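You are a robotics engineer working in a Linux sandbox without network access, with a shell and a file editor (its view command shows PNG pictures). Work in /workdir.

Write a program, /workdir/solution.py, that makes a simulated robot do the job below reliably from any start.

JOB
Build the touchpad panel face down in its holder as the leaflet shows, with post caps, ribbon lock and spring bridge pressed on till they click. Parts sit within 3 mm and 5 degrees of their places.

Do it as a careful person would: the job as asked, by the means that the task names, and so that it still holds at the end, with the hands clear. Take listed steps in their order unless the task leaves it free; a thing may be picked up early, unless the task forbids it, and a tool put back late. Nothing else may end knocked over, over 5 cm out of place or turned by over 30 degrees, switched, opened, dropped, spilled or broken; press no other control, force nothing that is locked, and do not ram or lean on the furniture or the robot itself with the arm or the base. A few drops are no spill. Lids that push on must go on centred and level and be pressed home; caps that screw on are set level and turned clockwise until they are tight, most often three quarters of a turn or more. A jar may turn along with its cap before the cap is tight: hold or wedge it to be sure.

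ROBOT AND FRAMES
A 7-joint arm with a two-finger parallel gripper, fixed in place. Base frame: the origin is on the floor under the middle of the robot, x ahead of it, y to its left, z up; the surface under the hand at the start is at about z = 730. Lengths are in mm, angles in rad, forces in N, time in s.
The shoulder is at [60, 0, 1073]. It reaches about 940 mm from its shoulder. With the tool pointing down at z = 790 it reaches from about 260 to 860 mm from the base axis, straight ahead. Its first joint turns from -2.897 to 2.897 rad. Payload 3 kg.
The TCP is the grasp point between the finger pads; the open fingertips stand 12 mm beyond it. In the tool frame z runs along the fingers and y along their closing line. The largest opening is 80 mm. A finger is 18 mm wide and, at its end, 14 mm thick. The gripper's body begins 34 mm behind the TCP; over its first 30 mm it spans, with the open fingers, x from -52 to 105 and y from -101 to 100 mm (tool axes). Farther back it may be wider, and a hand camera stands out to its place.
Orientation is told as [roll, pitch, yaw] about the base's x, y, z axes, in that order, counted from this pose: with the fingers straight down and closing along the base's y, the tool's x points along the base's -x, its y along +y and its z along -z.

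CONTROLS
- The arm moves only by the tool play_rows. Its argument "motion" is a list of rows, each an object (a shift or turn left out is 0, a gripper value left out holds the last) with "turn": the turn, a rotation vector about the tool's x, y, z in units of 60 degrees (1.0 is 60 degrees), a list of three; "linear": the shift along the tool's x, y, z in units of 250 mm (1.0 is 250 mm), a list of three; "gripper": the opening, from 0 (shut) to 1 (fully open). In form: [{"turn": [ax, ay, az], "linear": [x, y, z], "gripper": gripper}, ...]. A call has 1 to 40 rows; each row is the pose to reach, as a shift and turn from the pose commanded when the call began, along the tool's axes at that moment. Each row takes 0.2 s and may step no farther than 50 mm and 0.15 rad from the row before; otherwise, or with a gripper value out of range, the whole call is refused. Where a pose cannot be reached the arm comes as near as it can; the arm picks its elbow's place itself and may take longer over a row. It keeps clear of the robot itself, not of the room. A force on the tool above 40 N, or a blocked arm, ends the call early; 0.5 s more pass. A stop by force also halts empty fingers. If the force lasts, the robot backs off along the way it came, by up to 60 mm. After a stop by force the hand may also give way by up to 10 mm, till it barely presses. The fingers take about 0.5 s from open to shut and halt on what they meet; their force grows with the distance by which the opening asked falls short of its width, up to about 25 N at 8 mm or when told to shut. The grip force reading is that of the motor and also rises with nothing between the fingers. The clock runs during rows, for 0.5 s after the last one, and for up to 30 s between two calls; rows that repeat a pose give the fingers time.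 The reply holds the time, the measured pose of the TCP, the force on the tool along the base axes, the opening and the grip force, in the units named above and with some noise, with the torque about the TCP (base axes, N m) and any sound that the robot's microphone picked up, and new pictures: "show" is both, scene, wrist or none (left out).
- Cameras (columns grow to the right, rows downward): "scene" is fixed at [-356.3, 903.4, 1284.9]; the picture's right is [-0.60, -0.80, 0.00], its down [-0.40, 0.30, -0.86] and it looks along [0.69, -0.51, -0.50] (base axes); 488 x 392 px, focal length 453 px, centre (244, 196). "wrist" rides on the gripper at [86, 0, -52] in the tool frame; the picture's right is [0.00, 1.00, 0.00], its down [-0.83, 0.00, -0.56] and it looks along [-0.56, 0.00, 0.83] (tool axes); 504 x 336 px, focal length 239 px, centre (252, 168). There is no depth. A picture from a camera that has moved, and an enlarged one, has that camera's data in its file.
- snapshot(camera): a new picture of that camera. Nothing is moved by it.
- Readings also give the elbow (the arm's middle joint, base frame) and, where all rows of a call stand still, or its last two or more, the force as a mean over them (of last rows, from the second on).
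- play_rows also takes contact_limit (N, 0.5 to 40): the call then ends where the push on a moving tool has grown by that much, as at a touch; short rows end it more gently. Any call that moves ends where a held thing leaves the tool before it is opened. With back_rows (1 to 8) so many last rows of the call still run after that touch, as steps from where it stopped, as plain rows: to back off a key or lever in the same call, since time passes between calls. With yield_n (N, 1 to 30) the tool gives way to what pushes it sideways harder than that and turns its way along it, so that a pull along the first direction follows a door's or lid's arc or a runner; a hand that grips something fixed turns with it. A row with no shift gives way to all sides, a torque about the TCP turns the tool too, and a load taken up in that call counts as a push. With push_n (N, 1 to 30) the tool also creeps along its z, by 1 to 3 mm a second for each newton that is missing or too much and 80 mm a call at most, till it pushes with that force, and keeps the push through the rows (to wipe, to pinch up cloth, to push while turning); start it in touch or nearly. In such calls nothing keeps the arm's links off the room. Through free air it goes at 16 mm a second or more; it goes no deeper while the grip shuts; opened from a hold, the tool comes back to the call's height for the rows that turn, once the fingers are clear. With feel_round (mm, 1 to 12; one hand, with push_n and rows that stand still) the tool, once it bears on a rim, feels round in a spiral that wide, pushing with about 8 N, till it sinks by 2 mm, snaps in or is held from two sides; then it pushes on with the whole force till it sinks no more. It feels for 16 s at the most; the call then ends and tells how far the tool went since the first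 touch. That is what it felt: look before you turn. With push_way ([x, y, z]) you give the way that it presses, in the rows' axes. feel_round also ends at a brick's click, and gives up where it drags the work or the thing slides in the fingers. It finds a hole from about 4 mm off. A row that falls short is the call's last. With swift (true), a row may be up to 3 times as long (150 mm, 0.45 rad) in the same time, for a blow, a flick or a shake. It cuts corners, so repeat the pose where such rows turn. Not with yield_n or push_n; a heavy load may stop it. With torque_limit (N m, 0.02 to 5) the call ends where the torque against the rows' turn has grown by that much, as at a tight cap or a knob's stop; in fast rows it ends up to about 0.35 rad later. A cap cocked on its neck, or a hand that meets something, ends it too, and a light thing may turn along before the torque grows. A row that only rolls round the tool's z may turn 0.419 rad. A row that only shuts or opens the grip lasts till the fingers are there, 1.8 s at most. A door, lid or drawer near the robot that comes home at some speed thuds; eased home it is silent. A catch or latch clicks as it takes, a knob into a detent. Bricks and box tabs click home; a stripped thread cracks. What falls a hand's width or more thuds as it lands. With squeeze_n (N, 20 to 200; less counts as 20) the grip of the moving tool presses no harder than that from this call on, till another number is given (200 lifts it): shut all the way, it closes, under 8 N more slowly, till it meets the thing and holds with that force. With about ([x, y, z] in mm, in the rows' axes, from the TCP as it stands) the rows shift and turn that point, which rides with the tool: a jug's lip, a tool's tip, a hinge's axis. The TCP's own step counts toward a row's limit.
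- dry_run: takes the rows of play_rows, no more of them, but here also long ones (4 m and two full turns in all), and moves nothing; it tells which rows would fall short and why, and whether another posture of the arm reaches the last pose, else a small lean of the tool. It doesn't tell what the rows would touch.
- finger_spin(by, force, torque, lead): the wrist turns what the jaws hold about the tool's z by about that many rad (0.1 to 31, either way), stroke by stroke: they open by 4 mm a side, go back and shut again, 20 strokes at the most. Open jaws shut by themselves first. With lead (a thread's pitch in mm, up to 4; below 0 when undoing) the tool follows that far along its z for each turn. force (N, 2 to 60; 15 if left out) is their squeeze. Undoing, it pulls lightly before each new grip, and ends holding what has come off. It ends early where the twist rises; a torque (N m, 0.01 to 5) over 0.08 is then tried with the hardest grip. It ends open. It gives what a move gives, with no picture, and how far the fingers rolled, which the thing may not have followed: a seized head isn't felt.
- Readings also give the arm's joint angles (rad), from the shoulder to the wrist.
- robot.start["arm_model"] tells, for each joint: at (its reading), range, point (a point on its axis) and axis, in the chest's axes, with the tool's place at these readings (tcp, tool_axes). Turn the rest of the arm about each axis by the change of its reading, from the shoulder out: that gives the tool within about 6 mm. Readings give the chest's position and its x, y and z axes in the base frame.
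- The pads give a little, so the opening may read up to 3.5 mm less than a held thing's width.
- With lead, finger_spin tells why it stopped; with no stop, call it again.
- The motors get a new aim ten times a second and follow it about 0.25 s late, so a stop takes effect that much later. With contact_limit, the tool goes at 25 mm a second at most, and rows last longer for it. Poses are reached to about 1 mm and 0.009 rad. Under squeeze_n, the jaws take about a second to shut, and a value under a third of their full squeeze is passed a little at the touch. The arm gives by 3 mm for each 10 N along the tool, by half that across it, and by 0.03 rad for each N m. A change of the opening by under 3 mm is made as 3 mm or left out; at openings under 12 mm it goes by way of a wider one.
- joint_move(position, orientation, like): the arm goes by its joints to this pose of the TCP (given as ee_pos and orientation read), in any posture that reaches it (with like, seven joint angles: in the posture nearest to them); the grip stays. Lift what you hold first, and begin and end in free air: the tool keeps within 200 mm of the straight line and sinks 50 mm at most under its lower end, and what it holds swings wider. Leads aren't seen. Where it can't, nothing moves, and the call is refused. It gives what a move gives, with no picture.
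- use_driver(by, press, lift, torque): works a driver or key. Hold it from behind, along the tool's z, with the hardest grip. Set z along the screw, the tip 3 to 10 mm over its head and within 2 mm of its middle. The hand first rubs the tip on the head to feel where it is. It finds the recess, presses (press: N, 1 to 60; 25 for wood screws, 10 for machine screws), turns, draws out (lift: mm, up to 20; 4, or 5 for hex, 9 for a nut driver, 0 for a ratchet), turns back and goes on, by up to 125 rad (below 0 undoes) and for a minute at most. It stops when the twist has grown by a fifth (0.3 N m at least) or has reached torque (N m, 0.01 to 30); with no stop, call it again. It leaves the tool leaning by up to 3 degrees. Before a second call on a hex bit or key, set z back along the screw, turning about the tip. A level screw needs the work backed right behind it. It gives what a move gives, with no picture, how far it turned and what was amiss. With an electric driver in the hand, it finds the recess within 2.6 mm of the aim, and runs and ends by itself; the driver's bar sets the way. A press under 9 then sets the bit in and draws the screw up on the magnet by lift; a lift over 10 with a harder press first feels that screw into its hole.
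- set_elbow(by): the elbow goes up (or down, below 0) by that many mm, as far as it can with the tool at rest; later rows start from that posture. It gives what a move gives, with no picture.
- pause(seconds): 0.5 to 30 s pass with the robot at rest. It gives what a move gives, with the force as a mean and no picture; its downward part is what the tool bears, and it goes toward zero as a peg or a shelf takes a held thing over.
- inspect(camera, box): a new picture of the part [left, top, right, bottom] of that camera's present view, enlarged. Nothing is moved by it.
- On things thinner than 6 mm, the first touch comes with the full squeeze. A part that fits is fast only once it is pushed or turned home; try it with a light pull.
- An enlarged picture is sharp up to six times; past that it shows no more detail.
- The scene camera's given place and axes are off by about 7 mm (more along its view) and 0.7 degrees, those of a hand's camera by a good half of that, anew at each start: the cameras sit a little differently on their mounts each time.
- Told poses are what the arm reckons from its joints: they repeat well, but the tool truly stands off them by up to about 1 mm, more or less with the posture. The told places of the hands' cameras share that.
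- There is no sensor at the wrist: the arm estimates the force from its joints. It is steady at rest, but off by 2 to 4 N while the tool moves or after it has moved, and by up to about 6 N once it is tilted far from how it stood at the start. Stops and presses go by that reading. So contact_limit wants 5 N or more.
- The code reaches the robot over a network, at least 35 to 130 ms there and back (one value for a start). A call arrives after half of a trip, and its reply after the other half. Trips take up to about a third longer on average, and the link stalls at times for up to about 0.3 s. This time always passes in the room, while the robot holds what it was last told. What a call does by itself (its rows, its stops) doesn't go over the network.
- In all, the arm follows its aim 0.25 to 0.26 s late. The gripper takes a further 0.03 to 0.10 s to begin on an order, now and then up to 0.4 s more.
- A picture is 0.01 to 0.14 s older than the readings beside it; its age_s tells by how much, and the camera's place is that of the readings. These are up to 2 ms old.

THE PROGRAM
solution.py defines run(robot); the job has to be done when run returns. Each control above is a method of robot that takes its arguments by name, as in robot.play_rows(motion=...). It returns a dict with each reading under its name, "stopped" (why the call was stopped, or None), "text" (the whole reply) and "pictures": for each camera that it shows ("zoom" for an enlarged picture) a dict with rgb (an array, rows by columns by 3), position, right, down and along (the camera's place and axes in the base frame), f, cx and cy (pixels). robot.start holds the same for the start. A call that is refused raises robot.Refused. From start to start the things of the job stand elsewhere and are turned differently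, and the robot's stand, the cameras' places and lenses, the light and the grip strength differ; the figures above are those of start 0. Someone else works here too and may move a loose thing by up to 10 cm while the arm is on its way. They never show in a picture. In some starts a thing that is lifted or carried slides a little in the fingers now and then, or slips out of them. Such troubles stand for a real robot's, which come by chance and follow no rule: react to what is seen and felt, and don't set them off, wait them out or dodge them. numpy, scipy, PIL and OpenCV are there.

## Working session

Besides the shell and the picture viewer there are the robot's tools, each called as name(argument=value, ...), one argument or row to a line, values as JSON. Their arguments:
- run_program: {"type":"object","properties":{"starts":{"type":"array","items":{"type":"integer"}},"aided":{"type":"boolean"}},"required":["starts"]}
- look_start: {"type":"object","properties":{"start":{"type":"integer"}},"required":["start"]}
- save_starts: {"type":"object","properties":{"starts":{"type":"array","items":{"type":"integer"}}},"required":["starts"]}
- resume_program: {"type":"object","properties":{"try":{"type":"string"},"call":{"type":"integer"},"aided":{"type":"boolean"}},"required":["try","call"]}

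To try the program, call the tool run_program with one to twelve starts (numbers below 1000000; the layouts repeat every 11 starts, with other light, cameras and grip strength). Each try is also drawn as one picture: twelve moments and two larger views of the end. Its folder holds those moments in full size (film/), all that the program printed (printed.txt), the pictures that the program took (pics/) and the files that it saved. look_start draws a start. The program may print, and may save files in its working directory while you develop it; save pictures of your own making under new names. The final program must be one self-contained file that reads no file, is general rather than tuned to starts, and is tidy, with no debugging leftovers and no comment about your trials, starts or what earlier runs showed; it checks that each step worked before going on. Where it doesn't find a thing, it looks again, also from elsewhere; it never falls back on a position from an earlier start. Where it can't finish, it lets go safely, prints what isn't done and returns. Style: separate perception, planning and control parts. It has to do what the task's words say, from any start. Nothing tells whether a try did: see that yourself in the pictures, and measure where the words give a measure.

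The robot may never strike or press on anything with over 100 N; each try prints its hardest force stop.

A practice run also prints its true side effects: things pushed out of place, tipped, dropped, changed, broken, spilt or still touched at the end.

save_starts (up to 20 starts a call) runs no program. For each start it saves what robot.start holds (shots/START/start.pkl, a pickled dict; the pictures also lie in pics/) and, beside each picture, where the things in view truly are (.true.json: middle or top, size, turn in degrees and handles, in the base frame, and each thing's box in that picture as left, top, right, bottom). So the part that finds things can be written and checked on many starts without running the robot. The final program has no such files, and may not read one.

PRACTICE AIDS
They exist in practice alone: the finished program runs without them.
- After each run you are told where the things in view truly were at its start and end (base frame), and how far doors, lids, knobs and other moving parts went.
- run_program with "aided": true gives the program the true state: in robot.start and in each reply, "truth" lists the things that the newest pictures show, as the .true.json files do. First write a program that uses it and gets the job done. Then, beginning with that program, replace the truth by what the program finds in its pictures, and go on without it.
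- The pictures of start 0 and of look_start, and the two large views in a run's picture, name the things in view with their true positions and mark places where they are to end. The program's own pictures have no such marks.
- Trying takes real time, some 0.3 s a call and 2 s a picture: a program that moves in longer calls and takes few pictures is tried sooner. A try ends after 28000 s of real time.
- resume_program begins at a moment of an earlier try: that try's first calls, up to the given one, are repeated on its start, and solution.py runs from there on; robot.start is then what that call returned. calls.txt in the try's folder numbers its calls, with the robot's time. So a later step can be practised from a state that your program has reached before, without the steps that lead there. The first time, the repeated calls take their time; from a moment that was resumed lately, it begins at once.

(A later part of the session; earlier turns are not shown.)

run_program(
  starts=[58,59,60,61,62,63,64,65,66,67,68],
  aided=true,
)

```text
start 58: the program ran to its end; ended at 522 s after 157 calls; force stops 0; side effects: none; picture: runs/021_start58/film.png
truly, at the start (base frame, mm): display lens middle [35.0, 533.0, 737.0], turned 175.0 degrees; touchpad middle [618.0, 279.0, 745.0], turned -52.0 degrees; backing plate middle [259.0, 791.0, 736.0], turned 61.0 degrees; circuit board middle [179.0, 594.0, 742.0], turned 130.0 degrees; grey spacer middle [325.0, 297.0, 738.0], turned -162.0 degrees; grey spacer middle [357.0, 732.0, 738.0], turned 72.0 degrees; grey spacer middle [309.0, 391.0, 738.0], turned -51.0 degrees; grey spacer middle [347.0, 327.0, 738.0], turned 116.0 degrees; door button middle [695.0, 104.0, 742.0], turned -131.0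 degrees; button spring middle [729.0, 217.0, 738.0], turned 92.0 degrees; post cap middle [521.0, 484.0, 736.0], turned 104.0 degrees; post cap middle [445.0, 138.0, 736.0], turned 138.0 degrees; post cap middle [455.0, 573.0, 736.0], turned -37.0 degrees; post cap middle [449.0, 243.0, 736.0], turned -129.0 degrees; ribbon lock middle [262.0, 316.0, 737.0], turned 126.0 degrees; spring bridge middle [555.0, 222.0, 743.0], turned 46.0 degrees
truly, at the end (base frame, mm): display lens middle [257.0, 510.0, 737.0], turned 134.0 degrees; touchpad middle [406.0, 448.0, 752.0], turned -45.0 degrees; backing plate middle [259.0, 791.0, 736.0], turned 61.0 degrees; circuit board middle [179.0, 594.0, 742.0], turned 130.0 degrees; grey spacer middle [325.0, 297.0, 738.0], turned -162.0 degrees; grey spacer middle [357.0, 732.0, 738.0], turned 72.0 degrees; grey spacer middle [309.0, 391.0, 738.0], turned -51.0 degrees; grey spacer middle [347.0, 327.0, 738.0], turned 116.0 degrees; door button middle [695.0, 104.0, 742.0], turned -131.0 degrees; button spring middle [729.0, 217.0, 738.0], turned 92.0 degrees; post cap middle [521.0, 484.0, 736.0], turned 104.0 degrees; post cap middle [455.0, 573.0, 736.0], turned -37.0 degrees; ribbon lock middle [262.0, 316.0, 737.0], turned 126.0 degrees; spring bridge middle [555.0, 222.0, 743.0], turned 46.0 degrees; leaflet middle [633.0, 619.0, 863.0], turned -48.0 degrees; panel frame middle [420.0, 434.0, 753.0], turned -45.0 degrees
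Trouble: the display lens slipped out of the fingers.
Trouble: the display lens could not be gripped.
Trouble: the display lens cannot be reached.
Trouble: the display lens cannot be reached.
Trouble: the fallen display lens cannot be reached.
Trouble: the fallen display lens cannot be reached.
Trouble: the display lens cannot be reached.
Trouble: the fallen display lens cannot be reached.
Stopped: the display lens could not be fitted. Not fitted: display lens, backing plate, grey spacer, grey spacer, grey spacer, grey spacer, circuit board, post cap, post cap, post cap, post cap, ribbon lock, door button, button spring, spring bridge.

start 59: the program ran to its end; ended at 1476 s after 866 calls; force stops 1, the hardest at 57 N; side effects: none; picture: runs/021_start59/film.png
truly, at the start (base frame, mm): display lens middle [82.0, 639.0, 737.0], turned -140.0 degrees; touchpad middle [790.0, 368.0, 745.0], turned 46.0 degrees; backing plate middle [322.0, 819.0, 736.0], turned 70.0 degrees; circuit board middle [257.0, 525.0, 742.0], turned -121.0 degrees; grey spacer middle [664.0, 499.0, 738.0], turned -90.0 degrees; grey spacer middle [411.0, 695.0, 738.0], turned 91.0 degrees; grey spacer middle [402.0, 436.0, 738.0], turned 145.0 degrees; grey spacer middle [422.0, 379.0, 738.0], turned 175.0 degrees; door button middle [549.0, 209.0, 742.0], turned -142.0 degrees; button spring middle [664.0, 350.0, 738.0], turned -117.0 degrees; post cap middle [675.0, 261.0, 736.0], turned -158.0 degrees; post cap middle [600.0, 245.0, 736.0], turned -114.0 degrees; post cap middle [515.0, 637.0, 736.0], turned -47.0 degrees; post cap middle [769.0, 450.0, 736.0], turned 112.0 degrees; ribbon lock middle [442.0, 255.0, 737.0], turned -150.0 degrees; spring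 bridge middle [769.0, 217.0, 743.0], turned 25.0 degrees
truly, at the end (base frame, mm): display lens middle [458.0, 537.0, 743.0], turned 135.0 degrees; backing plate middle [501.0, 495.0, 750.0], turned -45.0 degrees; circuit board middle [502.0, 494.0, 773.0], turned -45.0 degrees; grey spacer middle [411.0, 525.0, 753.0], turned 147.0 degrees; grey spacer middle [471.0, 585.0, 753.0], turned -5.0 degrees; door button middle [597.0, 399.0, 748.0], turned -45.0 degrees; post cap middle [531.0, 404.0, 770.0], turned -139.0 degrees; post cap middle [471.0, 585.0, 770.0], turned -100.0 degrees; post cap middle [410.0, 524.0, 770.0], turned 45.0 degrees; post cap middle [592.0, 465.0, 770.0], turned 116.0 degrees; ribbon lock middle [546.0, 451.0, 770.0], turned 136.0 degrees; spring bridge middle [597.0, 400.0, 765.0], turned 135.0 degrees; panel frame middle [527.0, 469.0, 753.0], turned -45.0 degrees; leaflet middle [675.0, 698.0, 863.0], turned -48.0 degrees
Trouble: the grey spacer slipped out of the fingers.
Trouble: the grey spacer slipped out of the fingers.
Trouble: the grey spacer slipped out of the fingers.
Trouble: the grey spacer could not be gripped.
Trouble: the grey spacer could not be gripped.
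Trouble: the grey spacer could not be gripped.
Trouble: the grey spacer could not be gripped.
Trouble: the post cap slipped out of the fingers.
Trouble: the post cap does not click.
Trouble: the spring bridge slipped out of the fingers.
The touchpad panel is built.

start 60: the program ran to its end; ended at 1121 s after 694 calls; force stops 0; side effects: none; picture: runs/021_start60/film.png
truly, at the start (base frame, mm): display lens middle [389.0, 677.0, 737.0], turned -50.0 degrees; touchpad middle [689.0, 320.0, 745.0], turned -25.0 degrees; backing plate middle [305.0, 829.0, 736.0], turned 90.0 degrees; circuit board middle [202.0, 552.0, 742.0], turned -28.0 degrees; grey spacer middle [360.0, 420.0, 738.0], turned 22.0 degrees; grey spacer middle [401.0, 372.0, 738.0], turned 110.0 degrees; grey spacer middle [623.0, 258.0, 738.0], turned -140.0 degrees; grey spacer middle [497.0, 306.0, 738.0], turned 125.0 degrees; door button middle [824.0, 219.0, 742.0], turned 114.0 degrees; post cap middle [553.0, 308.0, 736.0], turned -105.0 degrees; post cap middle [437.0, 422.0, 736.0], turned 27.0 degrees; post cap middle [510.0, 616.0, 736.0], turned -39.0 degrees; post cap middle [326.0, 388.0, 736.0], turned -11.0 degrees; ribbon lock middle [605.0, 541.0, 737.0], turned -156.0 degrees; spring bridge middle [547.0, 223.0, 743.0], turned -124.0 degrees; panel frame middle [491.0, 505.0, 753.0], turned -45.0 degrees
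truly, at the end (base frame, mm): backing plate middle [467.0, 530.0, 750.0], turned -45.0 degrees; circuit board middle [467.0, 530.0, 773.0], turned -45.0 degrees; door button middle [636.0, 368.0, 741.0], turned -45.0 degrees; post cap middle [557.0, 501.0, 770.0], turned -121.0 degrees; post cap middle [437.0, 621.0, 770.0], turned 26.0 degrees; post cap middle [376.0, 560.0, 770.0], turned -25.0 degrees; post cap middle [496.0, 440.0, 770.0], turned -25.0 degrees; ribbon lock middle [511.0, 487.0, 770.0], turned 135.0 degrees; spring bridge middle [547.0, 223.0, 743.0], turned -124.0 degrees; leaflet middle [689.0, 655.0, 863.0], turned -48.0 degrees; panel frame middle [492.0, 505.0, 753.0], turned -45.0 degrees
Trouble: the grey spacer slipped out of the fingers.
Trouble: the grey spacer slipped out of the fingers.
Trouble: the grey spacer could not be gripped.
Trouble: the ribbon lock slipped out of the fingers.
Trouble: the ribbon lock could not be gripped.
Trouble: the door button slipped out of the fingers.
Trouble: the door button cannot be reached.
Trouble: the fallen door button cannot be reached.
Trouble: the door button cannot be reached.
Trouble: the fallen door button cannot be reached.
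Trouble: the door button cannot be reached.
Trouble: the fallen door button cannot be reached.
Trouble: the fallen door button cannot be reached.
Stopped: the door button could not be fitted. Not fitted: door button, button spring, spring bridge.

start 61: the program ran to its end; ended at 1052 s after 518 calls; force stops 3, the hardest at 83 N; side effects: none; picture: runs/021_start61/film.png
truly, at the start (base frame, mm): display lens middle [333.0, 573.0, 737.0], turned -5.0 degrees; touchpad middle [641.0, 178.0, 745.0], turned -132.0 degrees; backing plate middle [238.0, 684.0, 736.0], turned 69.0 degrees; circuit board middle [80.0, 473.0, 742.0], turned 125.0 degrees; grey spacer middle [406.0, 532.0, 738.0], turned -61.0 degrees; grey spacer middle [182.0, 349.0, 738.0], turned -89.0 degrees; grey spacer middle [280.0, 228.0, 738.0], turned 75.0 degrees; grey spacer middle [324.0, 248.0, 738.0], turned 26.0 degrees; door button middle [528.0, 197.0, 742.0], turned 128.0 degrees; button spring middle [778.0, 58.0, 738.0], turned 172.0 degrees; post cap middle [502.0, -23.0, 736.0], turned 32.0 degrees; post cap middle [555.0, -12.0, 736.0], turned -20.0 degrees; post cap middle [320.0, 311.0, 736.0], turned -157.0 degrees; post cap middle [482.0, 36.0, 736.0], turned 27.0 degrees; ribbon lock middle [822.0, 294.0, 737.0], turned 123.0 degrees; spring bridge middle [731.0, 0.0, 743.0], turned 92.0 degrees
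truly, at the end (base frame, mm): display lens middle [353.0, 433.0, 743.0], turned 135.0 degrees; touchpad middle [406.0, 379.0, 752.0], turned -45.0 degrees; backing plate middle [395.0, 390.0, 750.0], turned -45.0 degrees; circuit board middle [80.0, 473.0, 742.0], turned 125.0 degrees; grey spacer middle [304.0, 420.0, 753.0], turned 7.0 degrees; grey spacer middle [365.0, 480.0, 753.0], turned -23.0 degrees; grey spacer middle [329.0, 260.0, 738.0], turned 73.0 degrees; grey spacer middle [424.0, 300.0, 753.0], turned 28.0 degrees; door button middle [528.0, 197.0, 742.0], turned 128.0 degrees; post cap middle [502.0, -23.0, 736.0], turned 32.0 degrees; post cap middle [555.0, -12.0, 736.0], turned -20.0 degrees; post cap middle [320.0, 311.0, 736.0], turned -157.0 degrees; post cap middle [482.0, 36.0, 736.0], turned 27.0 degrees; spring bridge middle [731.0, 0.0, 743.0], turned 92.0 degrees; blue plug middle [-14.0, 640.0, 736.0], turned -45.0 degrees; panel frame middle [420.0, 365.0, 753.0], turned -45.0 degrees
Trouble: the display lens slipped out of the fingers.
Trouble: the display lens could not be gripped.
Trouble: the display lens could not be gripped.
Trouble: the backing plate slipped out of the fingers.
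Trouble: the grey spacer slipped out of the fingers.
Trouble: there is no room to set down the grey spacer.
Trouble: the grey spacer slipped out of the fingers.
Trouble: the grey spacer could not be gripped.
Trouble: the grey spacer could not be gripped.
Trouble: the grey spacer could not be gripped.
Trouble: the grey spacer could not be gripped.
Trouble: the grey spacer could not be gripped.
Stopped: the grey spacer could not be fitted. Not fitted: grey spacer, circuit board, post cap, post cap, post cap, post cap, ribbon lock, door button, button spring, spring bridge.

start 62: the program ran to its end; ended at 1904 s after 1141 calls; force stops 0; side effects: none; picture: runs/021_start62/film.png
truly, at the start (base frame, mm): display lens middle [116.0, 657.0, 737.0], turned 57.0 degrees; touchpad middle [650.0, 213.0, 745.0], turned -144.0 degrees; backing plate middle [318.0, 804.0, 736.0], turned -17.0 degrees; circuit board middle [233.0, 570.0, 742.0], turned 53.0 degrees; grey spacer middle [117.0, 585.0, 738.0], turned -66.0 degrees; grey spacer middle [581.0, 643.0, 738.0], turned 50.0 degrees; grey spacer middle [436.0, 398.0, 738.0], turned -152.0 degrees; grey spacer middle [504.0, 649.0, 738.0], turned 9.0 degrees; door button middle [594.0, 309.0, 742.0], turned 124.0 degrees; button spring middle [286.0, 478.0, 738.0], turned 100.0 degrees; post cap middle [390.0, 370.0, 736.0], turned -137.0 degrees; post cap middle [639.0, 531.0, 736.0], turned 67.0 degrees; post cap middle [757.0, 208.0, 736.0], turned -155.0 degrees; post cap middle [746.0, 496.0, 736.0], turned -124.0 degrees; ribbon lock middle [378.0, 321.0, 737.0], turned 8.0 degrees; spring bridge middle [752.0, 91.0, 743.0], turned -158.0 degrees
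truly, at the end (base frame, mm): display lens middle [423.0, 573.0, 743.0], turned 135.0 degrees; backing plate middle [466.0, 531.0, 750.0], turned -45.0 degrees; circuit board middle [466.0, 530.0, 773.0], turned -45.0 degrees; grey spacer middle [496.0, 440.0, 753.0], turned -111.0 degrees; grey spacer middle [557.0, 501.0, 753.0], turned 52.0 degrees; grey spacer middle [436.0, 621.0, 753.0], turned 22.0 degrees; grey spacer middle [375.0, 560.0, 753.0], turned -175.0 degrees; door button middle [562.0, 435.0, 748.0], turned 135.0 degrees; button spring middle [562.0, 436.0, 759.0], turned 71.0 degrees; post cap middle [375.0, 560.0, 770.0], turned 77.0 degrees; post cap middle [436.0, 621.0, 770.0], turned 67.0 degrees; post cap middle [496.0, 440.0, 770.0], turned -124.0 degrees; post cap middle [557.0, 501.0, 770.0], turned -77.0 degrees; ribbon lock middle [510.0, 486.0, 770.0], turned -45.0 degrees; spring bridge middle [562.0, 435.0, 765.0], turned -45.0 degrees; panel frame middle [491.0, 505.0, 753.0], turned -45.0 degrees
Trouble: the touchpad slipped out of the fingers.
Trouble: the display lens could not be gripped.
Trouble: the display lens slipped out of the fingers.
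Trouble: the grey spacer slipped out of the fingers.
Trouble: the grey spacer could not be gripped.
Trouble: the grey spacer slipped out of the fingers.
Trouble: the grey spacer slipped out of the fingers.
Trouble: the grey spacer could not be gripped.
Trouble: the grey spacer could not be gripped.
Trouble: the grey spacer slipped out of the fingers.
Trouble: the circuit board slipped out of the fingers.
Trouble: a pose is out of reach.
Trouble: the post cap slipped out of the fingers.
Trouble: the post cap slipped out of the fingers.
Trouble: the post cap slipped out of the fingers.
Trouble: the door button slipped out of the fingers.
Trouble: the button spring slipped out of the fingers.
The touchpad panel is built.

start 63: the program ran to its end; ended at 1193 s after 746 calls; force stops 1, the hardest at 49 N; side effects: none; picture: runs/021_start63/film.png
truly, at the start (base frame, mm): display lens middle [462.0, 498.0, 737.0], turned 158.0 degrees; touchpad middle [648.0, -140.0, 745.0], turned 161.0 degrees; backing plate middle [663.0, 397.0, 736.0], turned -170.0 degrees; circuit board middle [483.0, 345.0, 742.0], turned -86.0 degrees; grey spacer middle [455.0, -117.0, 738.0], turned -112.0 degrees; grey spacer middle [476.0, -177.0, 738.0], turned -133.0 degrees; grey spacer middle [439.0, 113.0, 738.0], turned 57.0 degrees; grey spacer middle [482.0, -6.0, 738.0], turned 120.0 degrees; door button middle [543.0, -130.0, 742.0], turned 170.0 degrees; button spring middle [777.0, 45.0, 738.0], turned -52.0 degrees; post cap middle [525.0, 15.0, 736.0], turned 66.0 degrees; post cap middle [483.0, -211.0, 736.0], turned 89.0 degrees; post cap middle [545.0, 101.0, 736.0], turned -120.0 degrees; post cap middle [776.0, 133.0, 736.0], turned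 -79.0 degrees; ribbon lock middle [508.0, 152.0, 737.0], turned 172.0 degrees; spring bridge middle [638.0, -268.0, 743.0], turned -71.0 degrees
truly, at the end (base frame, mm): display lens middle [655.0, 205.0, 743.0], turned 90.0 degrees; backing plate middle [655.0, 145.0, 750.0], turned -90.0 degrees; circuit board middle [655.0, 145.0, 773.0], turned -90.0 degrees; grey spacer middle [612.0, 60.0, 753.0], turned -108.0 degrees; grey spacer middle [698.0, 61.0, 753.0], turned 26.0 degrees; grey spacer middle [697.0, 231.0, 753.0], turned 158.0 degrees; grey spacer middle [612.0, 230.0, 753.0], turned -22.0 degrees; door button middle [655.0, 10.0, 748.0], turned -90.0 degrees; button spring middle [655.0, 10.0, 759.0], turned -68.0 degrees; post cap middle [612.0, 61.0, 770.0], turned 69.0 degrees; post cap middle [698.0, 60.0, 770.0], turned 115.0 degrees; post cap middle [612.0, 231.0, 770.0], turned -112.0 degrees; post cap middle [698.0, 230.0, 770.0], turned -99.0 degrees; ribbon lock middle [655.0, 83.0, 770.0], turned 90.0 degrees; spring bridge middle [655.0, 10.0, 765.0], turned -90.0 degrees; panel frame middle [655.0, 109.0, 753.0], turned -90.0 degrees
Trouble: the touchpad slipped out of the fingers.
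Trouble: the grey spacer slipped out of the fingers.
Trouble: the grey spacer could not be gripped.
Trouble: the grey spacer could not be gripped.
Trouble: the grey spacer slipped out of the fingers.
Trouble: the circuit board slipped out of the fingers.
The touchpad panel is built.

start 64: the program ran to its end; ended at 1269 s after 680 calls; force stops 0; side effects: none; picture: runs/021_start64/film.png
truly, at the start (base frame, mm): display lens middle [11.0, 614.0, 737.0], turned -17.0 degrees; touchpad middle [672.0, 293.0, 745.0], turned 163.0 degrees; backing plate middle [257.0, 766.0, 736.0], turned 51.0 degrees; circuit board middle [164.0, 562.0, 742.0], turned 141.0 degrees; grey spacer middle [114.0, 481.0, 738.0], turned 175.0 degrees; grey spacer middle [417.0, 229.0, 738.0], turned -21.0 degrees; grey spacer middle [133.0, 429.0, 738.0], turned 105.0 degrees; door button middle [559.0, 473.0, 742.0], turned 97.0 degrees; button spring middle [344.0, 217.0, 738.0], turned 120.0 degrees; post cap middle [511.0, 262.0, 736.0], turned -64.0 degrees; post cap middle [382.0, 310.0, 736.0], turned 127.0 degrees; post cap middle [236.0, 381.0, 736.0], turned -178.0 degrees; ribbon lock middle [526.0, 92.0, 737.0], turned -1.0 degrees; spring bridge middle [718.0, 101.0, 743.0], turned -166.0 degrees; blue plug middle [-14.0, 711.0, 736.0], turned -45.0 degrees; blue plug middle [-45.0, 742.0, 736.0], turned -45.0 degrees
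truly, at the end (base frame, mm): touchpad middle [407.0, 448.0, 752.0], turned -45.0 degrees; backing plate middle [395.0, 460.0, 750.0], turned -45.0 degrees; circuit board middle [395.0, 460.0, 773.0], turned -45.0 degrees; grey spacer middle [425.0, 369.0, 753.0], turned 130.0 degrees; grey spacer middle [304.0, 489.0, 753.0], turned 84.0 degrees; door button middle [559.0, 473.0, 742.0], turned 97.0 degrees; button spring middle [344.0, 217.0, 738.0], turned 120.0 degrees; post cap middle [425.0, 369.0, 770.0], turned -24.0 degrees; post cap middle [365.0, 550.0, 770.0], turned 74.0 degrees; post cap middle [305.0, 489.0, 770.0], turned 167.0 degrees; post cap middle [486.0, 430.0, 770.0], turned 115.0 degrees; ribbon lock middle [456.0, 360.0, 747.0], turned -45.0 degrees; spring bridge middle [718.0, 101.0, 743.0], turned -166.0 degrees; panel frame middle [421.0, 434.0, 753.0], turned -45.0 degrees; leaflet middle [627.0, 641.0, 863.0], turned -43.0 degrees
Trouble: the grey spacer slipped out of the fingers.
Trouble: the grey spacer slipped out of the fingers.
Trouble: the circuit board slipped out of the fingers.
Trouble: the post cap slipped out of the fingers.
Trouble: the post cap could not be gripped.
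Trouble: the post cap slipped out of the fingers.
Trouble: the post cap slipped out of the fingers.
Trouble: the ribbon lock slipped out of the fingers.
Trouble: the ribbon lock could not be gripped.
Trouble: the ribbon lock could not be gripped.
Trouble: the ribbon lock could not be gripped.
Trouble: the ribbon lock could not be gripped.
Trouble: the ribbon lock could not be gripped.
Trouble: the ribbon lock could not be gripped.
Trouble: the ribbon lock could not be gripped.
Stopped: the ribbon lock could not be fitted. Not fitted: ribbon lock, door button, button spring, spring bridge.

start 65: the program ran to its end; ended at 2071 s after 1245 calls; force stops 0; side effects: none; picture: runs/021_start65/film.png
truly, at the start (base frame, mm): display lens middle [-13.0, 567.0, 737.0], turned -116.0 degrees; touchpad middle [568.0, 212.0, 745.0], turned -128.0 degrees; backing plate middle [327.0, 717.0, 736.0], turned 5.0 degrees; circuit board middle [195.0, 532.0, 742.0], turned 123.0 degrees; grey spacer middle [493.0, 529.0, 738.0], turned 150.0 degrees; grey spacer middle [268.0, 374.0, 738.0], turned -92.0 degrees; grey spacer middle [351.0, 269.0, 738.0], turned 103.0 degrees; grey spacer middle [549.0, 469.0, 738.0], turned -67.0 degrees; door button middle [744.0, 140.0, 742.0], turned -130.0 degrees; button spring middle [879.0, 292.0, 738.0], turned 62.0 degrees; post cap middle [443.0, 566.0, 736.0], turned -97.0 degrees; post cap middle [386.0, 250.0, 736.0], turned -96.0 degrees; post cap middle [579.0, 73.0, 736.0], turned 7.0 degrees; post cap middle [604.0, 422.0, 736.0], turned -101.0 degrees; ribbon lock middle [672.0, 264.0, 737.0], turned -109.0 degrees; spring bridge middle [644.0, 38.0, 743.0], turned -81.0 degrees
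truly, at the end (base frame, mm): backing plate middle [431.0, 424.0, 750.0], turned -45.0 degrees; circuit board middle [431.0, 424.0, 773.0], turned -45.0 degrees; grey spacer middle [340.0, 454.0, 753.0], turned 72.0 degrees; grey spacer middle [521.0, 395.0, 753.0], turned 133.0 degrees; grey spacer middle [461.0, 334.0, 753.0], turned -66.0 degrees; door button middle [526.0, 329.0, 748.0], turned -45.0 degrees; button spring middle [526.0, 330.0, 759.0], turned 66.0 degrees; post cap middle [340.0, 453.0, 770.0], turned -67.0 degrees; post cap middle [400.0, 514.0, 770.0], turned -131.0 degrees; post cap middle [521.0, 395.0, 770.0], turned 82.0 degrees; post cap middle [460.0, 333.0, 770.0], turned -102.0 degrees; ribbon lock middle [475.0, 380.0, 770.0], turned -45.0 degrees; spring bridge middle [526.0, 329.0, 765.0], turned -45.0 degrees; panel frame middle [456.0, 398.0, 753.0], turned -45.0 degrees; leaflet middle [700.0, 515.0, 863.0], turned -44.0 degrees
Trouble: the display lens slipped out of the fingers.
Trouble: the display lens slipped out of the fingers.
Trouble: the grey spacer slipped out of the fingers.
Trouble: the grey spacer slipped out of the fingers.
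Trouble: the grey spacer slipped out of the fingers.
Trouble: the circuit board slipped out of the fingers.
Trouble: the post cap slipped out of the fingers.
Trouble: the post cap slipped out of the fingers.
Trouble: the fallen post cap could not be stood up.
Trouble: the fallen post cap could not be stood up.
Trouble: the post cap slipped out of the fingers.
Trouble: the post cap could not be gripped.
Trouble: the post cap could not be gripped.
Trouble: the grey spacer cannot be reached.
The touchpad panel is built.

start 66: the program ran to its end; ended at 1332 s after 707 calls; force stops 1, the hardest at 140 N; side effects: none; picture: runs/021_start66/film.png
truly, at the start (base frame, mm): display lens middle [241.0, 592.0, 737.0], turned 75.0 degrees; touchpad middle [641.0, 350.0, 745.0], turned -137.0 degrees; backing plate middle [283.0, 810.0, 736.0], turned -48.0 degrees; circuit board middle [96.0, 582.0, 742.0], turned 134.0 degrees; grey spacer middle [234.0, 349.0, 738.0], turned 11.0 degrees; grey spacer middle [174.0, 639.0, 738.0], turned 27.0 degrees; grey spacer middle [533.0, 219.0, 738.0], turned -106.0 degrees; grey spacer middle [178.0, 465.0, 738.0], turned -37.0 degrees; door button middle [730.0, 271.0, 742.0], turned -16.0 degrees; button spring middle [379.0, 309.0, 738.0], turned 77.0 degrees; post cap middle [625.0, 245.0, 736.0], turned -14.0 degrees; post cap middle [537.0, 120.0, 736.0], turned -29.0 degrees; post cap middle [276.0, 414.0, 736.0], turned -27.0 degrees; post cap middle [331.0, 239.0, 736.0], turned 96.0 degrees; ribbon lock middle [275.0, 327.0, 737.0], turned -74.0 degrees; spring bridge middle [652.0, 155.0, 743.0], turned -136.0 degrees
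truly, at the end (base frame, mm): display lens middle [352.0, 502.0, 743.0], turned 135.0 degrees; touchpad middle [406.0, 447.0, 752.0], turned -45.0 degrees; backing plate middle [395.0, 459.0, 750.0], turned -45.0 degrees; circuit board middle [439.0, 545.0, 757.0], turned -53.0 degrees; grey spacer middle [304.0, 488.0, 753.0], turned 32.0 degrees; grey spacer middle [424.0, 368.0, 753.0], turned -67.0 degrees; grey spacer middle [485.0, 429.0, 753.0], turned -10.0 degrees; grey spacer middle [364.0, 549.0, 753.0], turned -31.0 degrees; door button middle [730.0, 271.0, 742.0], turned -16.0 degrees; button spring middle [379.0, 309.0, 738.0], turned 77.0 degrees; post cap middle [385.0, 573.0, 761.0], turned 150.0 degrees; post cap middle [486.0, 574.0, 737.0], turned -55.0 degrees; ribbon lock middle [275.0, 327.0, 737.0], turned -74.0 degrees; spring bridge middle [652.0, 155.0, 743.0], turned -136.0 degrees; panel frame middle [420.0, 433.0, 753.0], turned -45.0 degrees; leaflet middle [690.0, 588.0, 863.0], turned -49.0 degrees
Trouble: the grey spacer slipped out of the fingers.
Trouble: the grey spacer slipped out of the fingers.
Trouble: the arm was stopped on its way.
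Trouble: the grey spacer slipped out of the fingers.
Trouble: the post cap slipped out of the fingers.
Trouble: the post cap could not be gripped.
Trouble: the post cap could not be gripped.
Trouble: the post cap could not be gripped.
Trouble: the post cap could not be gripped.
Trouble: the post cap slipped out of the fingers.
Trouble: the post cap could not be gripped.
Trouble: the post cap does not go into its place.
Stopped: the post cap could not be fitted. Not fitted: post cap, post cap, post cap, ribbon lock, door button, button spring, spring bridge.

start 67: the program ran to its end; ended at 1509 s after 902 calls; force stops 1, the hardest at 61 N; side effects: none; picture: runs/021_start67/film.png
truly, at the start (base frame, mm): display lens middle [214.0, 591.0, 737.0], turned 73.0 degrees; touchpad middle [709.0, 273.0, 745.0], turned 166.0 degrees; backing plate middle [301.0, 727.0, 736.0], turned 83.0 degrees; circuit board middle [249.0, 387.0, 742.0], turned -60.0 degrees; grey spacer middle [424.0, 122.0, 738.0], turned 34.0 degrees; grey spacer middle [286.0, 510.0, 738.0], turned -55.0 degrees; grey spacer middle [600.0, 474.0, 738.0], turned 86.0 degrees; grey spacer middle [457.0, 194.0, 738.0], turned -81.0 degrees; door button middle [832.0, 178.0, 742.0], turned 145.0 degrees; button spring middle [781.0, -10.0, 738.0], turned -99.0 degrees; post cap middle [363.0, 259.0, 736.0], turned 156.0 degrees; post cap middle [634.0, -60.0, 736.0], turned -157.0 degrees; post cap middle [444.0, 252.0, 736.0], turned 24.0 degrees; post cap middle [556.0, 418.0, 736.0], turned 138.0 degrees; ribbon lock middle [689.0, 22.0, 737.0], turned -45.0 degrees; spring bridge middle [608.0, 163.0, 743.0], turned 93.0 degrees
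truly, at the end (base frame, mm): display lens middle [422.0, 431.0, 743.0], turned -45.0 degrees; backing plate middle [465.0, 389.0, 750.0], turned -45.0 degrees; circuit board middle [466.0, 389.0, 773.0], turned -45.0 degrees; grey spacer middle [556.0, 360.0, 753.0], turned 66.0 degrees; grey spacer middle [435.0, 479.0, 753.0], turned 52.0 degrees; grey spacer middle [375.0, 418.0, 753.0], turned 176.0 degrees; grey spacer middle [496.0, 299.0, 753.0], turned -67.0 degrees; door button middle [561.0, 294.0, 748.0], turned 135.0 degrees; button spring middle [561.0, 295.0, 759.0], turned 25.0 degrees; post cap middle [435.0, 479.0, 770.0], turned -105.0 degrees; post cap middle [495.0, 299.0, 770.0], turned -110.0 degrees; post cap middle [374.0, 418.0, 770.0], turned 144.0 degrees; post cap middle [556.0, 360.0, 770.0], turned 88.0 degrees; ribbon lock middle [510.0, 345.0, 770.0], turned -45.0 degrees; spring bridge middle [561.0, 294.0, 765.0], turned 135.0 degrees; panel frame middle [491.0, 364.0, 753.0], turned -45.0 degrees
Trouble: the display lens slipped out of the fingers.
Trouble: the grey spacer slipped out of the fingers.
Trouble: the post cap slipped out of the fingers.
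Trouble: the post cap slipped out of the fingers.
Trouble: the post cap slipped out of the fingers.
Trouble: the post cap could not be gripped.
Trouble: the ribbon lock slipped out of the fingers.
Trouble: the ribbon lock slipped out of the fingers.
Trouble: the arm was stopped on its way.
The touchpad panel is built.

start 68: the program ran to its end; ended at 1518 s after 906 calls; force stops 0; side effects: none; picture: runs/021_start68/film.png
truly, at the start (base frame, mm): display lens middle [550.0, 606.0, 737.0], turned -160.0 degrees; touchpad middle [739.0, -158.0, 745.0], turned 172.0 degrees; backing plate middle [691.0, 537.0, 736.0], turned -175.0 degrees; circuit board middle [476.0, 422.0, 742.0], turned 108.0 degrees; grey spacer middle [460.0, 551.0, 738.0], turned -138.0 degrees; grey spacer middle [469.0, 43.0, 738.0], turned 122.0 degrees; grey spacer middle [460.0, -85.0, 738.0], turned -66.0 degrees; grey spacer middle [629.0, 410.0, 738.0], turned 153.0 degrees; door button middle [666.0, -33.0, 742.0], turned -68.0 degrees; button spring middle [409.0, -216.0, 738.0], turned -32.0 degrees; post cap middle [537.0, -87.0, 736.0], turned 42.0 degrees; post cap middle [571.0, -117.0, 736.0], turned -95.0 degrees; post cap middle [601.0, -217.0, 736.0], turned -52.0 degrees; post cap middle [484.0, -16.0, 736.0], turned -154.0 degrees; ribbon lock middle [611.0, -103.0, 737.0], turned -179.0 degrees; spring bridge middle [387.0, -85.0, 743.0], turned 8.0 degrees
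truly, at the end (base frame, mm): display lens middle [604.0, 256.0, 743.0], turned 89.0 degrees; touchpad middle [604.0, 179.0, 752.0], turned -90.0 degrees; backing plate middle [644.0, 461.0, 747.0], turned -123.0 degrees; circuit board middle [476.0, 422.0, 742.0], turned 108.0 degrees; grey spacer middle [460.0, 551.0, 738.0], turned -138.0 degrees; grey spacer middle [469.0, 43.0, 738.0], turned 122.0 degrees; door button middle [666.0, -33.0, 742.0], turned -68.0 degrees; post cap middle [484.0, -16.0, 736.0], turned -154.0 degrees; ribbon lock middle [611.0, -103.0, 737.0], turned -179.0 degrees; spring bridge middle [387.0, -85.0, 743.0], turned 8.0 degrees; blue lead middle [584.0, 685.0, 733.0]; blue plug middle [493.0, 663.0, 736.0], turned -90.0 degrees; blue plug middle [492.0, 707.0, 736.0], turned -90.0 degrees; panel frame middle [604.0, 160.0, 753.0], turned -90.0 degrees; black lead middle [584.0, 775.0, 733.0]; black plug middle [492.0, 753.0, 736.0], turned -90.0 degrees
Trouble: the touchpad could not be gripped.
Trouble: the backing plate slipped out of the fingers.
Trouble: the fallen backing plate could not be stood up.
Trouble: the backing plate slipped out of the fingers.
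Trouble: the fallen backing plate could not be stood up.
Trouble: the backing plate slipped out of the fingers.
Trouble: the fallen backing plate could not be stood up.
Trouble: the fallen backing plate could not be stood up.
Trouble: the fallen backing plate could not be stood up.
Stopped: the backing plate could not be fitted. Not fitted: backing plate, grey spacer, grey spacer, grey spacer, grey spacer, circuit board, post cap, post cap, post cap, post cap, ribbon lock, door button, button spring, spring bridge.
```

```bash
cd /workdir; for s in 66 61 67 59 63; do echo "== $s"; grep -n "passed its limit" runs/021_start$s/log.txt | cut -c1-140; grep -n "hardest" runs/021_start$s/log.txt | head -1 | sed -E 's/^([0-9]+):([a-z]+ [0-9.]+).*(stops so far.*)/\1 \2 \3/'; done
```

```text
== 66
223:swing 430.8 the force on the tool passed its limit at 140 N (the readings are from after the stop); the commanded pose is now the measur
261 hover 510.1 stops so far: 1, the hardest at 140 N
== 61
335:DROPPED grey spacer stopped in row 1: the force on the tool passed its limit at 83 N (the readings are from after the stop); the command
== 67
631:swing 1423.2 the force on the tool passed its limit at 61 N (the readings are from after the stop); the commanded pose is now the measur
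656 hover 1469.9 stops so far: 1, the hardest at 61 N
== 59
584 hover 1301.9 stops so far: 1, the hardest at 57 N
== 63
227:take 479.7 [0.2 -0.1 -0.1|-0.004 -0.001 -0.000] 8.6 27.5 stopped in row 1: the force on the tool passed its limit at 49 N (the readings 
332 hover 718.4 stops so far: 1, the hardest at 49 N
```

```bash
cd /workdir && n=$(grep -n "arm was stopped" runs/021_start66/log.txt | head -1 | cut -d: -f1); sed -n "$((n-34)),$((n+12))p" runs/021_start66/log.txt | sed 's/[()]//g' | cut -c1-190; echo ======; n=$(grep -n "arm was stopped" runs/021_start67/log.txt | head -1 | cut -d: -f1); sed -n "$((n-16)),$((n+6))p" runs/021_start67/log.txt | sed 's/[()]//g' | cut -c1-190
```

```text
take 339.3 [-0.1 -0.4 -0.5|0.005 -0.005 0.002] 11.7 20.1 None
swing 342.9 None 
INJECT grey spacer 0.63 161
DROPPED grey spacer None [-20.252 -40.964  65.537]
FAIL the grey spacer slipped out of the fingers
swing 351.2 None 
  pic 50 comb
  pic 51 comb
  pic 52 comb
  pic 53 comb
  pic 54 comb
combed [[-107.0, -135.0, -0.0], 1.57, 0.66, [109.0, 23.0, 7.0], 1.54, 0.53, [101.0, 44.0, 12.0], 0.0, 0.51, [146.0, 57.0, 6.0], 0.35, 0.49, [-121.0, -54.0, 12.0], 0.0, 0.47, [-132.0, -71.0, 
swing 369.5 None 
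  pic 55 close
swing 372.9 None 
  pic 56 close
identified [-107. -135.   -0.] 1.57 0.71 0.83, 186, 0.95, 1.0 T0.6 0.4 0.8 yaw 90 tilt 90
recover [6.02, 0.0, -12.0, 0.0, 0.0, 0.0], 2.3
swing 385.5 None 
take 392.6 [-0.0 -0.1 -0.3|-0.007 0.000 0.000] 10.8 31.7 None
swing 396.0 None 
set down [-0.2 -0.5 0.3|-0.003 0.002 0.002] [-144. -153.    0.] 1.57
swing 405.1 None 
  pic 57 comb
combed [[-140.0, -157.0, 0.0], 1.57, 0.6, [-139.0, -76.0, 1.0], 0.46, 0.46]
swing 409.4 None 
  pic 58 close
swing 412.9 None 
  pic 59 close
identified [-141. -157.   -1.] 1.57 0.68 0.78, 186, 0.95, 1.0 T-0.2 0.5 0.9 yaw 89 tilt 90
recover tip
swing 419.9 None 
take 426.2 [-0.6 0.1 -1.4|-0.002 -0.005 -0.000] 10.9 28.6 None
swing 430.8 the force on the tool passed its limit at 140 N the readings are from after the stop; the commanded pose is now the measured one [-0.05, -0.15, 0.02, 0.46, -0.03, -0.91, -0.01]
FAIL the arm was stopped on its way
swing 435.9 None 
set down [0.9 -0.2 0.2|-0.001 -0.000 -0.003] [-164. -133.    0.] 1.57
swing 446.4 None 
  pic 60 comb
combed [[-157.0, -143.0, -0.0], 1.57, 0.62, [-142.0, -72.0, 6.0], 1.57, 0.39]
swing 450.6 None 
  pic 61 close
swing 454.1 None 
  pic 62 close
identified [-158. -143.   -0.] 1.57 0.73 0.84, 187, 0.95, 1.0 T-0.4 0.2 0.6 yaw 91 tilt 90
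recover tip
swing 461.2 None 
======
STEP button spring 99, 0, 15 1406.0
fetch grey spacer  [467. -62.   0.]
swing 1408.4 None 
  pic 146 grey spacer table
again grey spacer 16 [3.1, 0.72, [0.78, 0.86, 1.  , 1.  , 1.  , 4.5 ], 3.2, 0.72, [0.78, 0.86, 1.  , 1.  , 1.  , 4.5 ]]
coil 0.235
examined button spring [2.7 0.3 0.0|0.000 0.000 0.000] False T0.8 -0.3 0.3 yaw 0 tilt 0
fetch button spring  [469. -60.   0.]
swing 1410.5 None 
  pic 147 button spring table
again grey spacer 16 [0.3, 0.74, [0.8 , 0.85, 1.  , 1.  , 1.  , 4.62], 0.3, 0.74, [0.8 , 0.85, 1.  , 1.  , 1.  , 4.62]]
coil 0.248
examined button spring [0.3 0.0 0.0|0.000 0.000 -0.000] True T0.5 -0.3 0.3 yaw 0 tilt 0
take 1417.5 [-0.3 0.5 -0.6|0.000 0.004 -0.001] 12.8 17.5 None
swing 1421.5 None 
swing 1423.2 the force on the tool passed its limit at 61 N the readings are from after the stop; the commanded pose is now the measured one [0.0, -0.06, 0.01, 0.08, -0.01, -0.03, 0.1]
FAIL the arm was stopped on its way
swing 1427.3 None 
set down [-0.7 0.0 -0.0|0.000 0.000 -0.003] [400. -60.  -6.] 0.0
swing 1438.0 None 
  pic 148 comb
combed [[400.0, -59.0, 2.0], 0.0, 0.76]
swing 1442.0 None 
```

```bash
cd /workdir && wc -l src/*.py && cat src/g_control.py && cat dev/f.sh && cat dev/build.sh
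```

```text
   100 src/a_geometry.py
   161 src/b_shapes.py
   208 src/c_parts.py
   283 src/d_vision.py
   403 src/e_finder.py
   270 src/f_planning.py
   107 src/g_control.py
   520 src/h_task.py
  2052 total

# ---------------------------------------------------------------------------
# Control
# ---------------------------------------------------------------------------

class Arm:
    """The robot's controls in terms of poses. Rows are laid out from the measured
    pose, so each call also takes out what the one before fell short by."""

    def __init__(self, robot):
        self.robot = robot
        self.clicks = 0
        self.note(robot.start)
        self.mount = inverse(self.pose) @ told_camera(robot.start["pictures"]["wrist"])

    def call(self, control, **arguments):
        try:
            return getattr(self.robot, control)(**arguments)
        except self.robot.Refused as refusal:
            raise Failure(f"{control} was refused: {refusal}") from refusal

    def note(self, reply):
        self.reply = reply
        self.clicks += re.search(r"heard:.*\b(snap|click)", reply["text"]) is not None
        turn = Rotation.from_euler("xyz", reply["orientation"]).as_rotvec()
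        self.pose = pose(reply["ee_pos"], turn) @ FINGERS_DOWN
        self.joints = np.array(reply["joint angles"])
        self.opening = reply["opening"]
        return reply

    def play(self, poses, opening=None, **options):
        rows = []
        for target in poses:
            change = inverse(self.pose) @ target
            row = {"linear": (change[:3, 3] / 250).tolist(), "turn": (turn_of(change) / (np.pi / 3)).tolist()}
            if opening is not None:
                row["gripper"] = float(np.clip(opening / 80, 0, 1))
            rows.append(row)
        return self.note(self.call("play_rows", motion=rows, **options))

    def move(self, target, step=30.0, rest=1, opening=None, **options):
        """Goes straight to the target, by at most step mm a row."""
        change = inverse(self.pose) @ target
        count = int(np.clip(max(norm(change[:3, 3]) / step, norm(turn_of(change)) / 0.12) + 1, 1, 40 - rest))
        poses = [blend(self.pose, target, k / count) for k in range(1, count + 1)]
        return self.play(poses + [target] * rest, opening, **options)

    def shift(self, by, **options):
        return self.move(shifted(self.pose, by), **options)

    def trim(self, target, point, tries=3):
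        """The arm reaches its aim only to about a millimetre. This corrects the aim
        till the point (in the tool's frame) is as near its place as the arm can get."""
        for attempt in range(tries):
            miss = apply(inverse(self.pose) @ target, point) - point
            turn = turn_of(inverse(self.pose) @ target)
            miss[2] = 0
            miss[np.abs(miss) < 0.35 + 0.05 * attempt] = 0
            turn[np.abs(turn) < 0.005 + 0.001 * attempt] = 0
            if not miss.any() and not turn.any():
                return
            self.play([self.pose @ pose(point + miss, turn) @ pose(-point)] * 2)

    def grip(self, opening):
        return self.play([self.pose] * 2, opening)

    def shut(self):
        """Shuts the fingers softly, as a part that jams under the first of them jolts the arm, then fully."""
        self.play([self.pose] * 2, 0, squeeze_n=20)
        self.note(self.call("play_rows", motion=[{"gripper": 0.0}], squeeze_n=200))

    def swing(self, target, joints):
        """Goes to the target by the joints, in the posture given."""
        angles = Rotation.from_matrix((target @ FINGERS_DOWN)[:3, :3]).as_euler("xyz")
        return self.note(self.call("joint_move", position=target[:3, 3].tolist(), orientation=angles.tolist(),
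                                   like=joints.tolist()))

    def push(self, force, rows, **options):
        """Presses straight down with this force."""
        down = (-UP @ self.pose[:3, :3]).tolist()
        return self.play([self.pose] * rows, push_n=force, push_way=down, **options)

    def ease(self, force):
        """Takes a push off again: the arm has given way to it."""
        self.shift(0.27 * force * UP, step=4, rest=0)

    def draw_back(self, by, **options):
        self.move(self.pose @ pose((0, 0, -by)), step=12, **options)

    def settle(self):
        self.play([self.pose])

    def look(self, point=None, half=56):
        """A picture from the wrist, enlarged round a point if one is given."""
        if point is None or half > 160:
            raw = self.call("snapshot", camera="wrist")["pictures"]["wrist"]
        else:
            whole = Picture(self.robot.start["pictures"]["wrist"], self.mount, self.pose, self.opening)
            size = np.array([1.5 * half, half])
            middle = np.clip(whole.project(point), size, whole.rgb.shape[1::-1] - size)
            box = np.r_[middle - size, middle + size].astype(int).tolist()
            raw = self.call("inspect", camera="wrist", box=box)["pictures"]["zoom"]
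        return Picture(raw, self.mount, self.pose, self.opening)

    def look_from_scene(self):
        raw = self.call("snapshot", camera="scene")["pictures"]["scene"]
        return Picture(raw, inverse(self.pose) @ told_camera(raw), self.pose, self.opening)
#!/bin/bash
grep -v -E "^swing|^  pic" | sed -E 's/; the commanded pose[^.]*got//; s/stopped in row [0-9]+: the force on the tool changed by as much as was asked/TOUCH/; s/; the commanded pose is now the measured one//g; s/stopped in row [0-9]+: it sank and bears again, or is held from two sides/SANK/g; s/the tool went since the first touch/went/; s/[()]//g' | cut -c1-${1:-190}
#!/bin/bash
# usage: build.sh [extra files appended]  -> solution.py ; always refreshes dev/sol.py (no extras)
cd /workdir
cat src/*.py > dev/sol.py
cat src/*.py "$@" > solution.py
python3 -m py_compile solution.py
```

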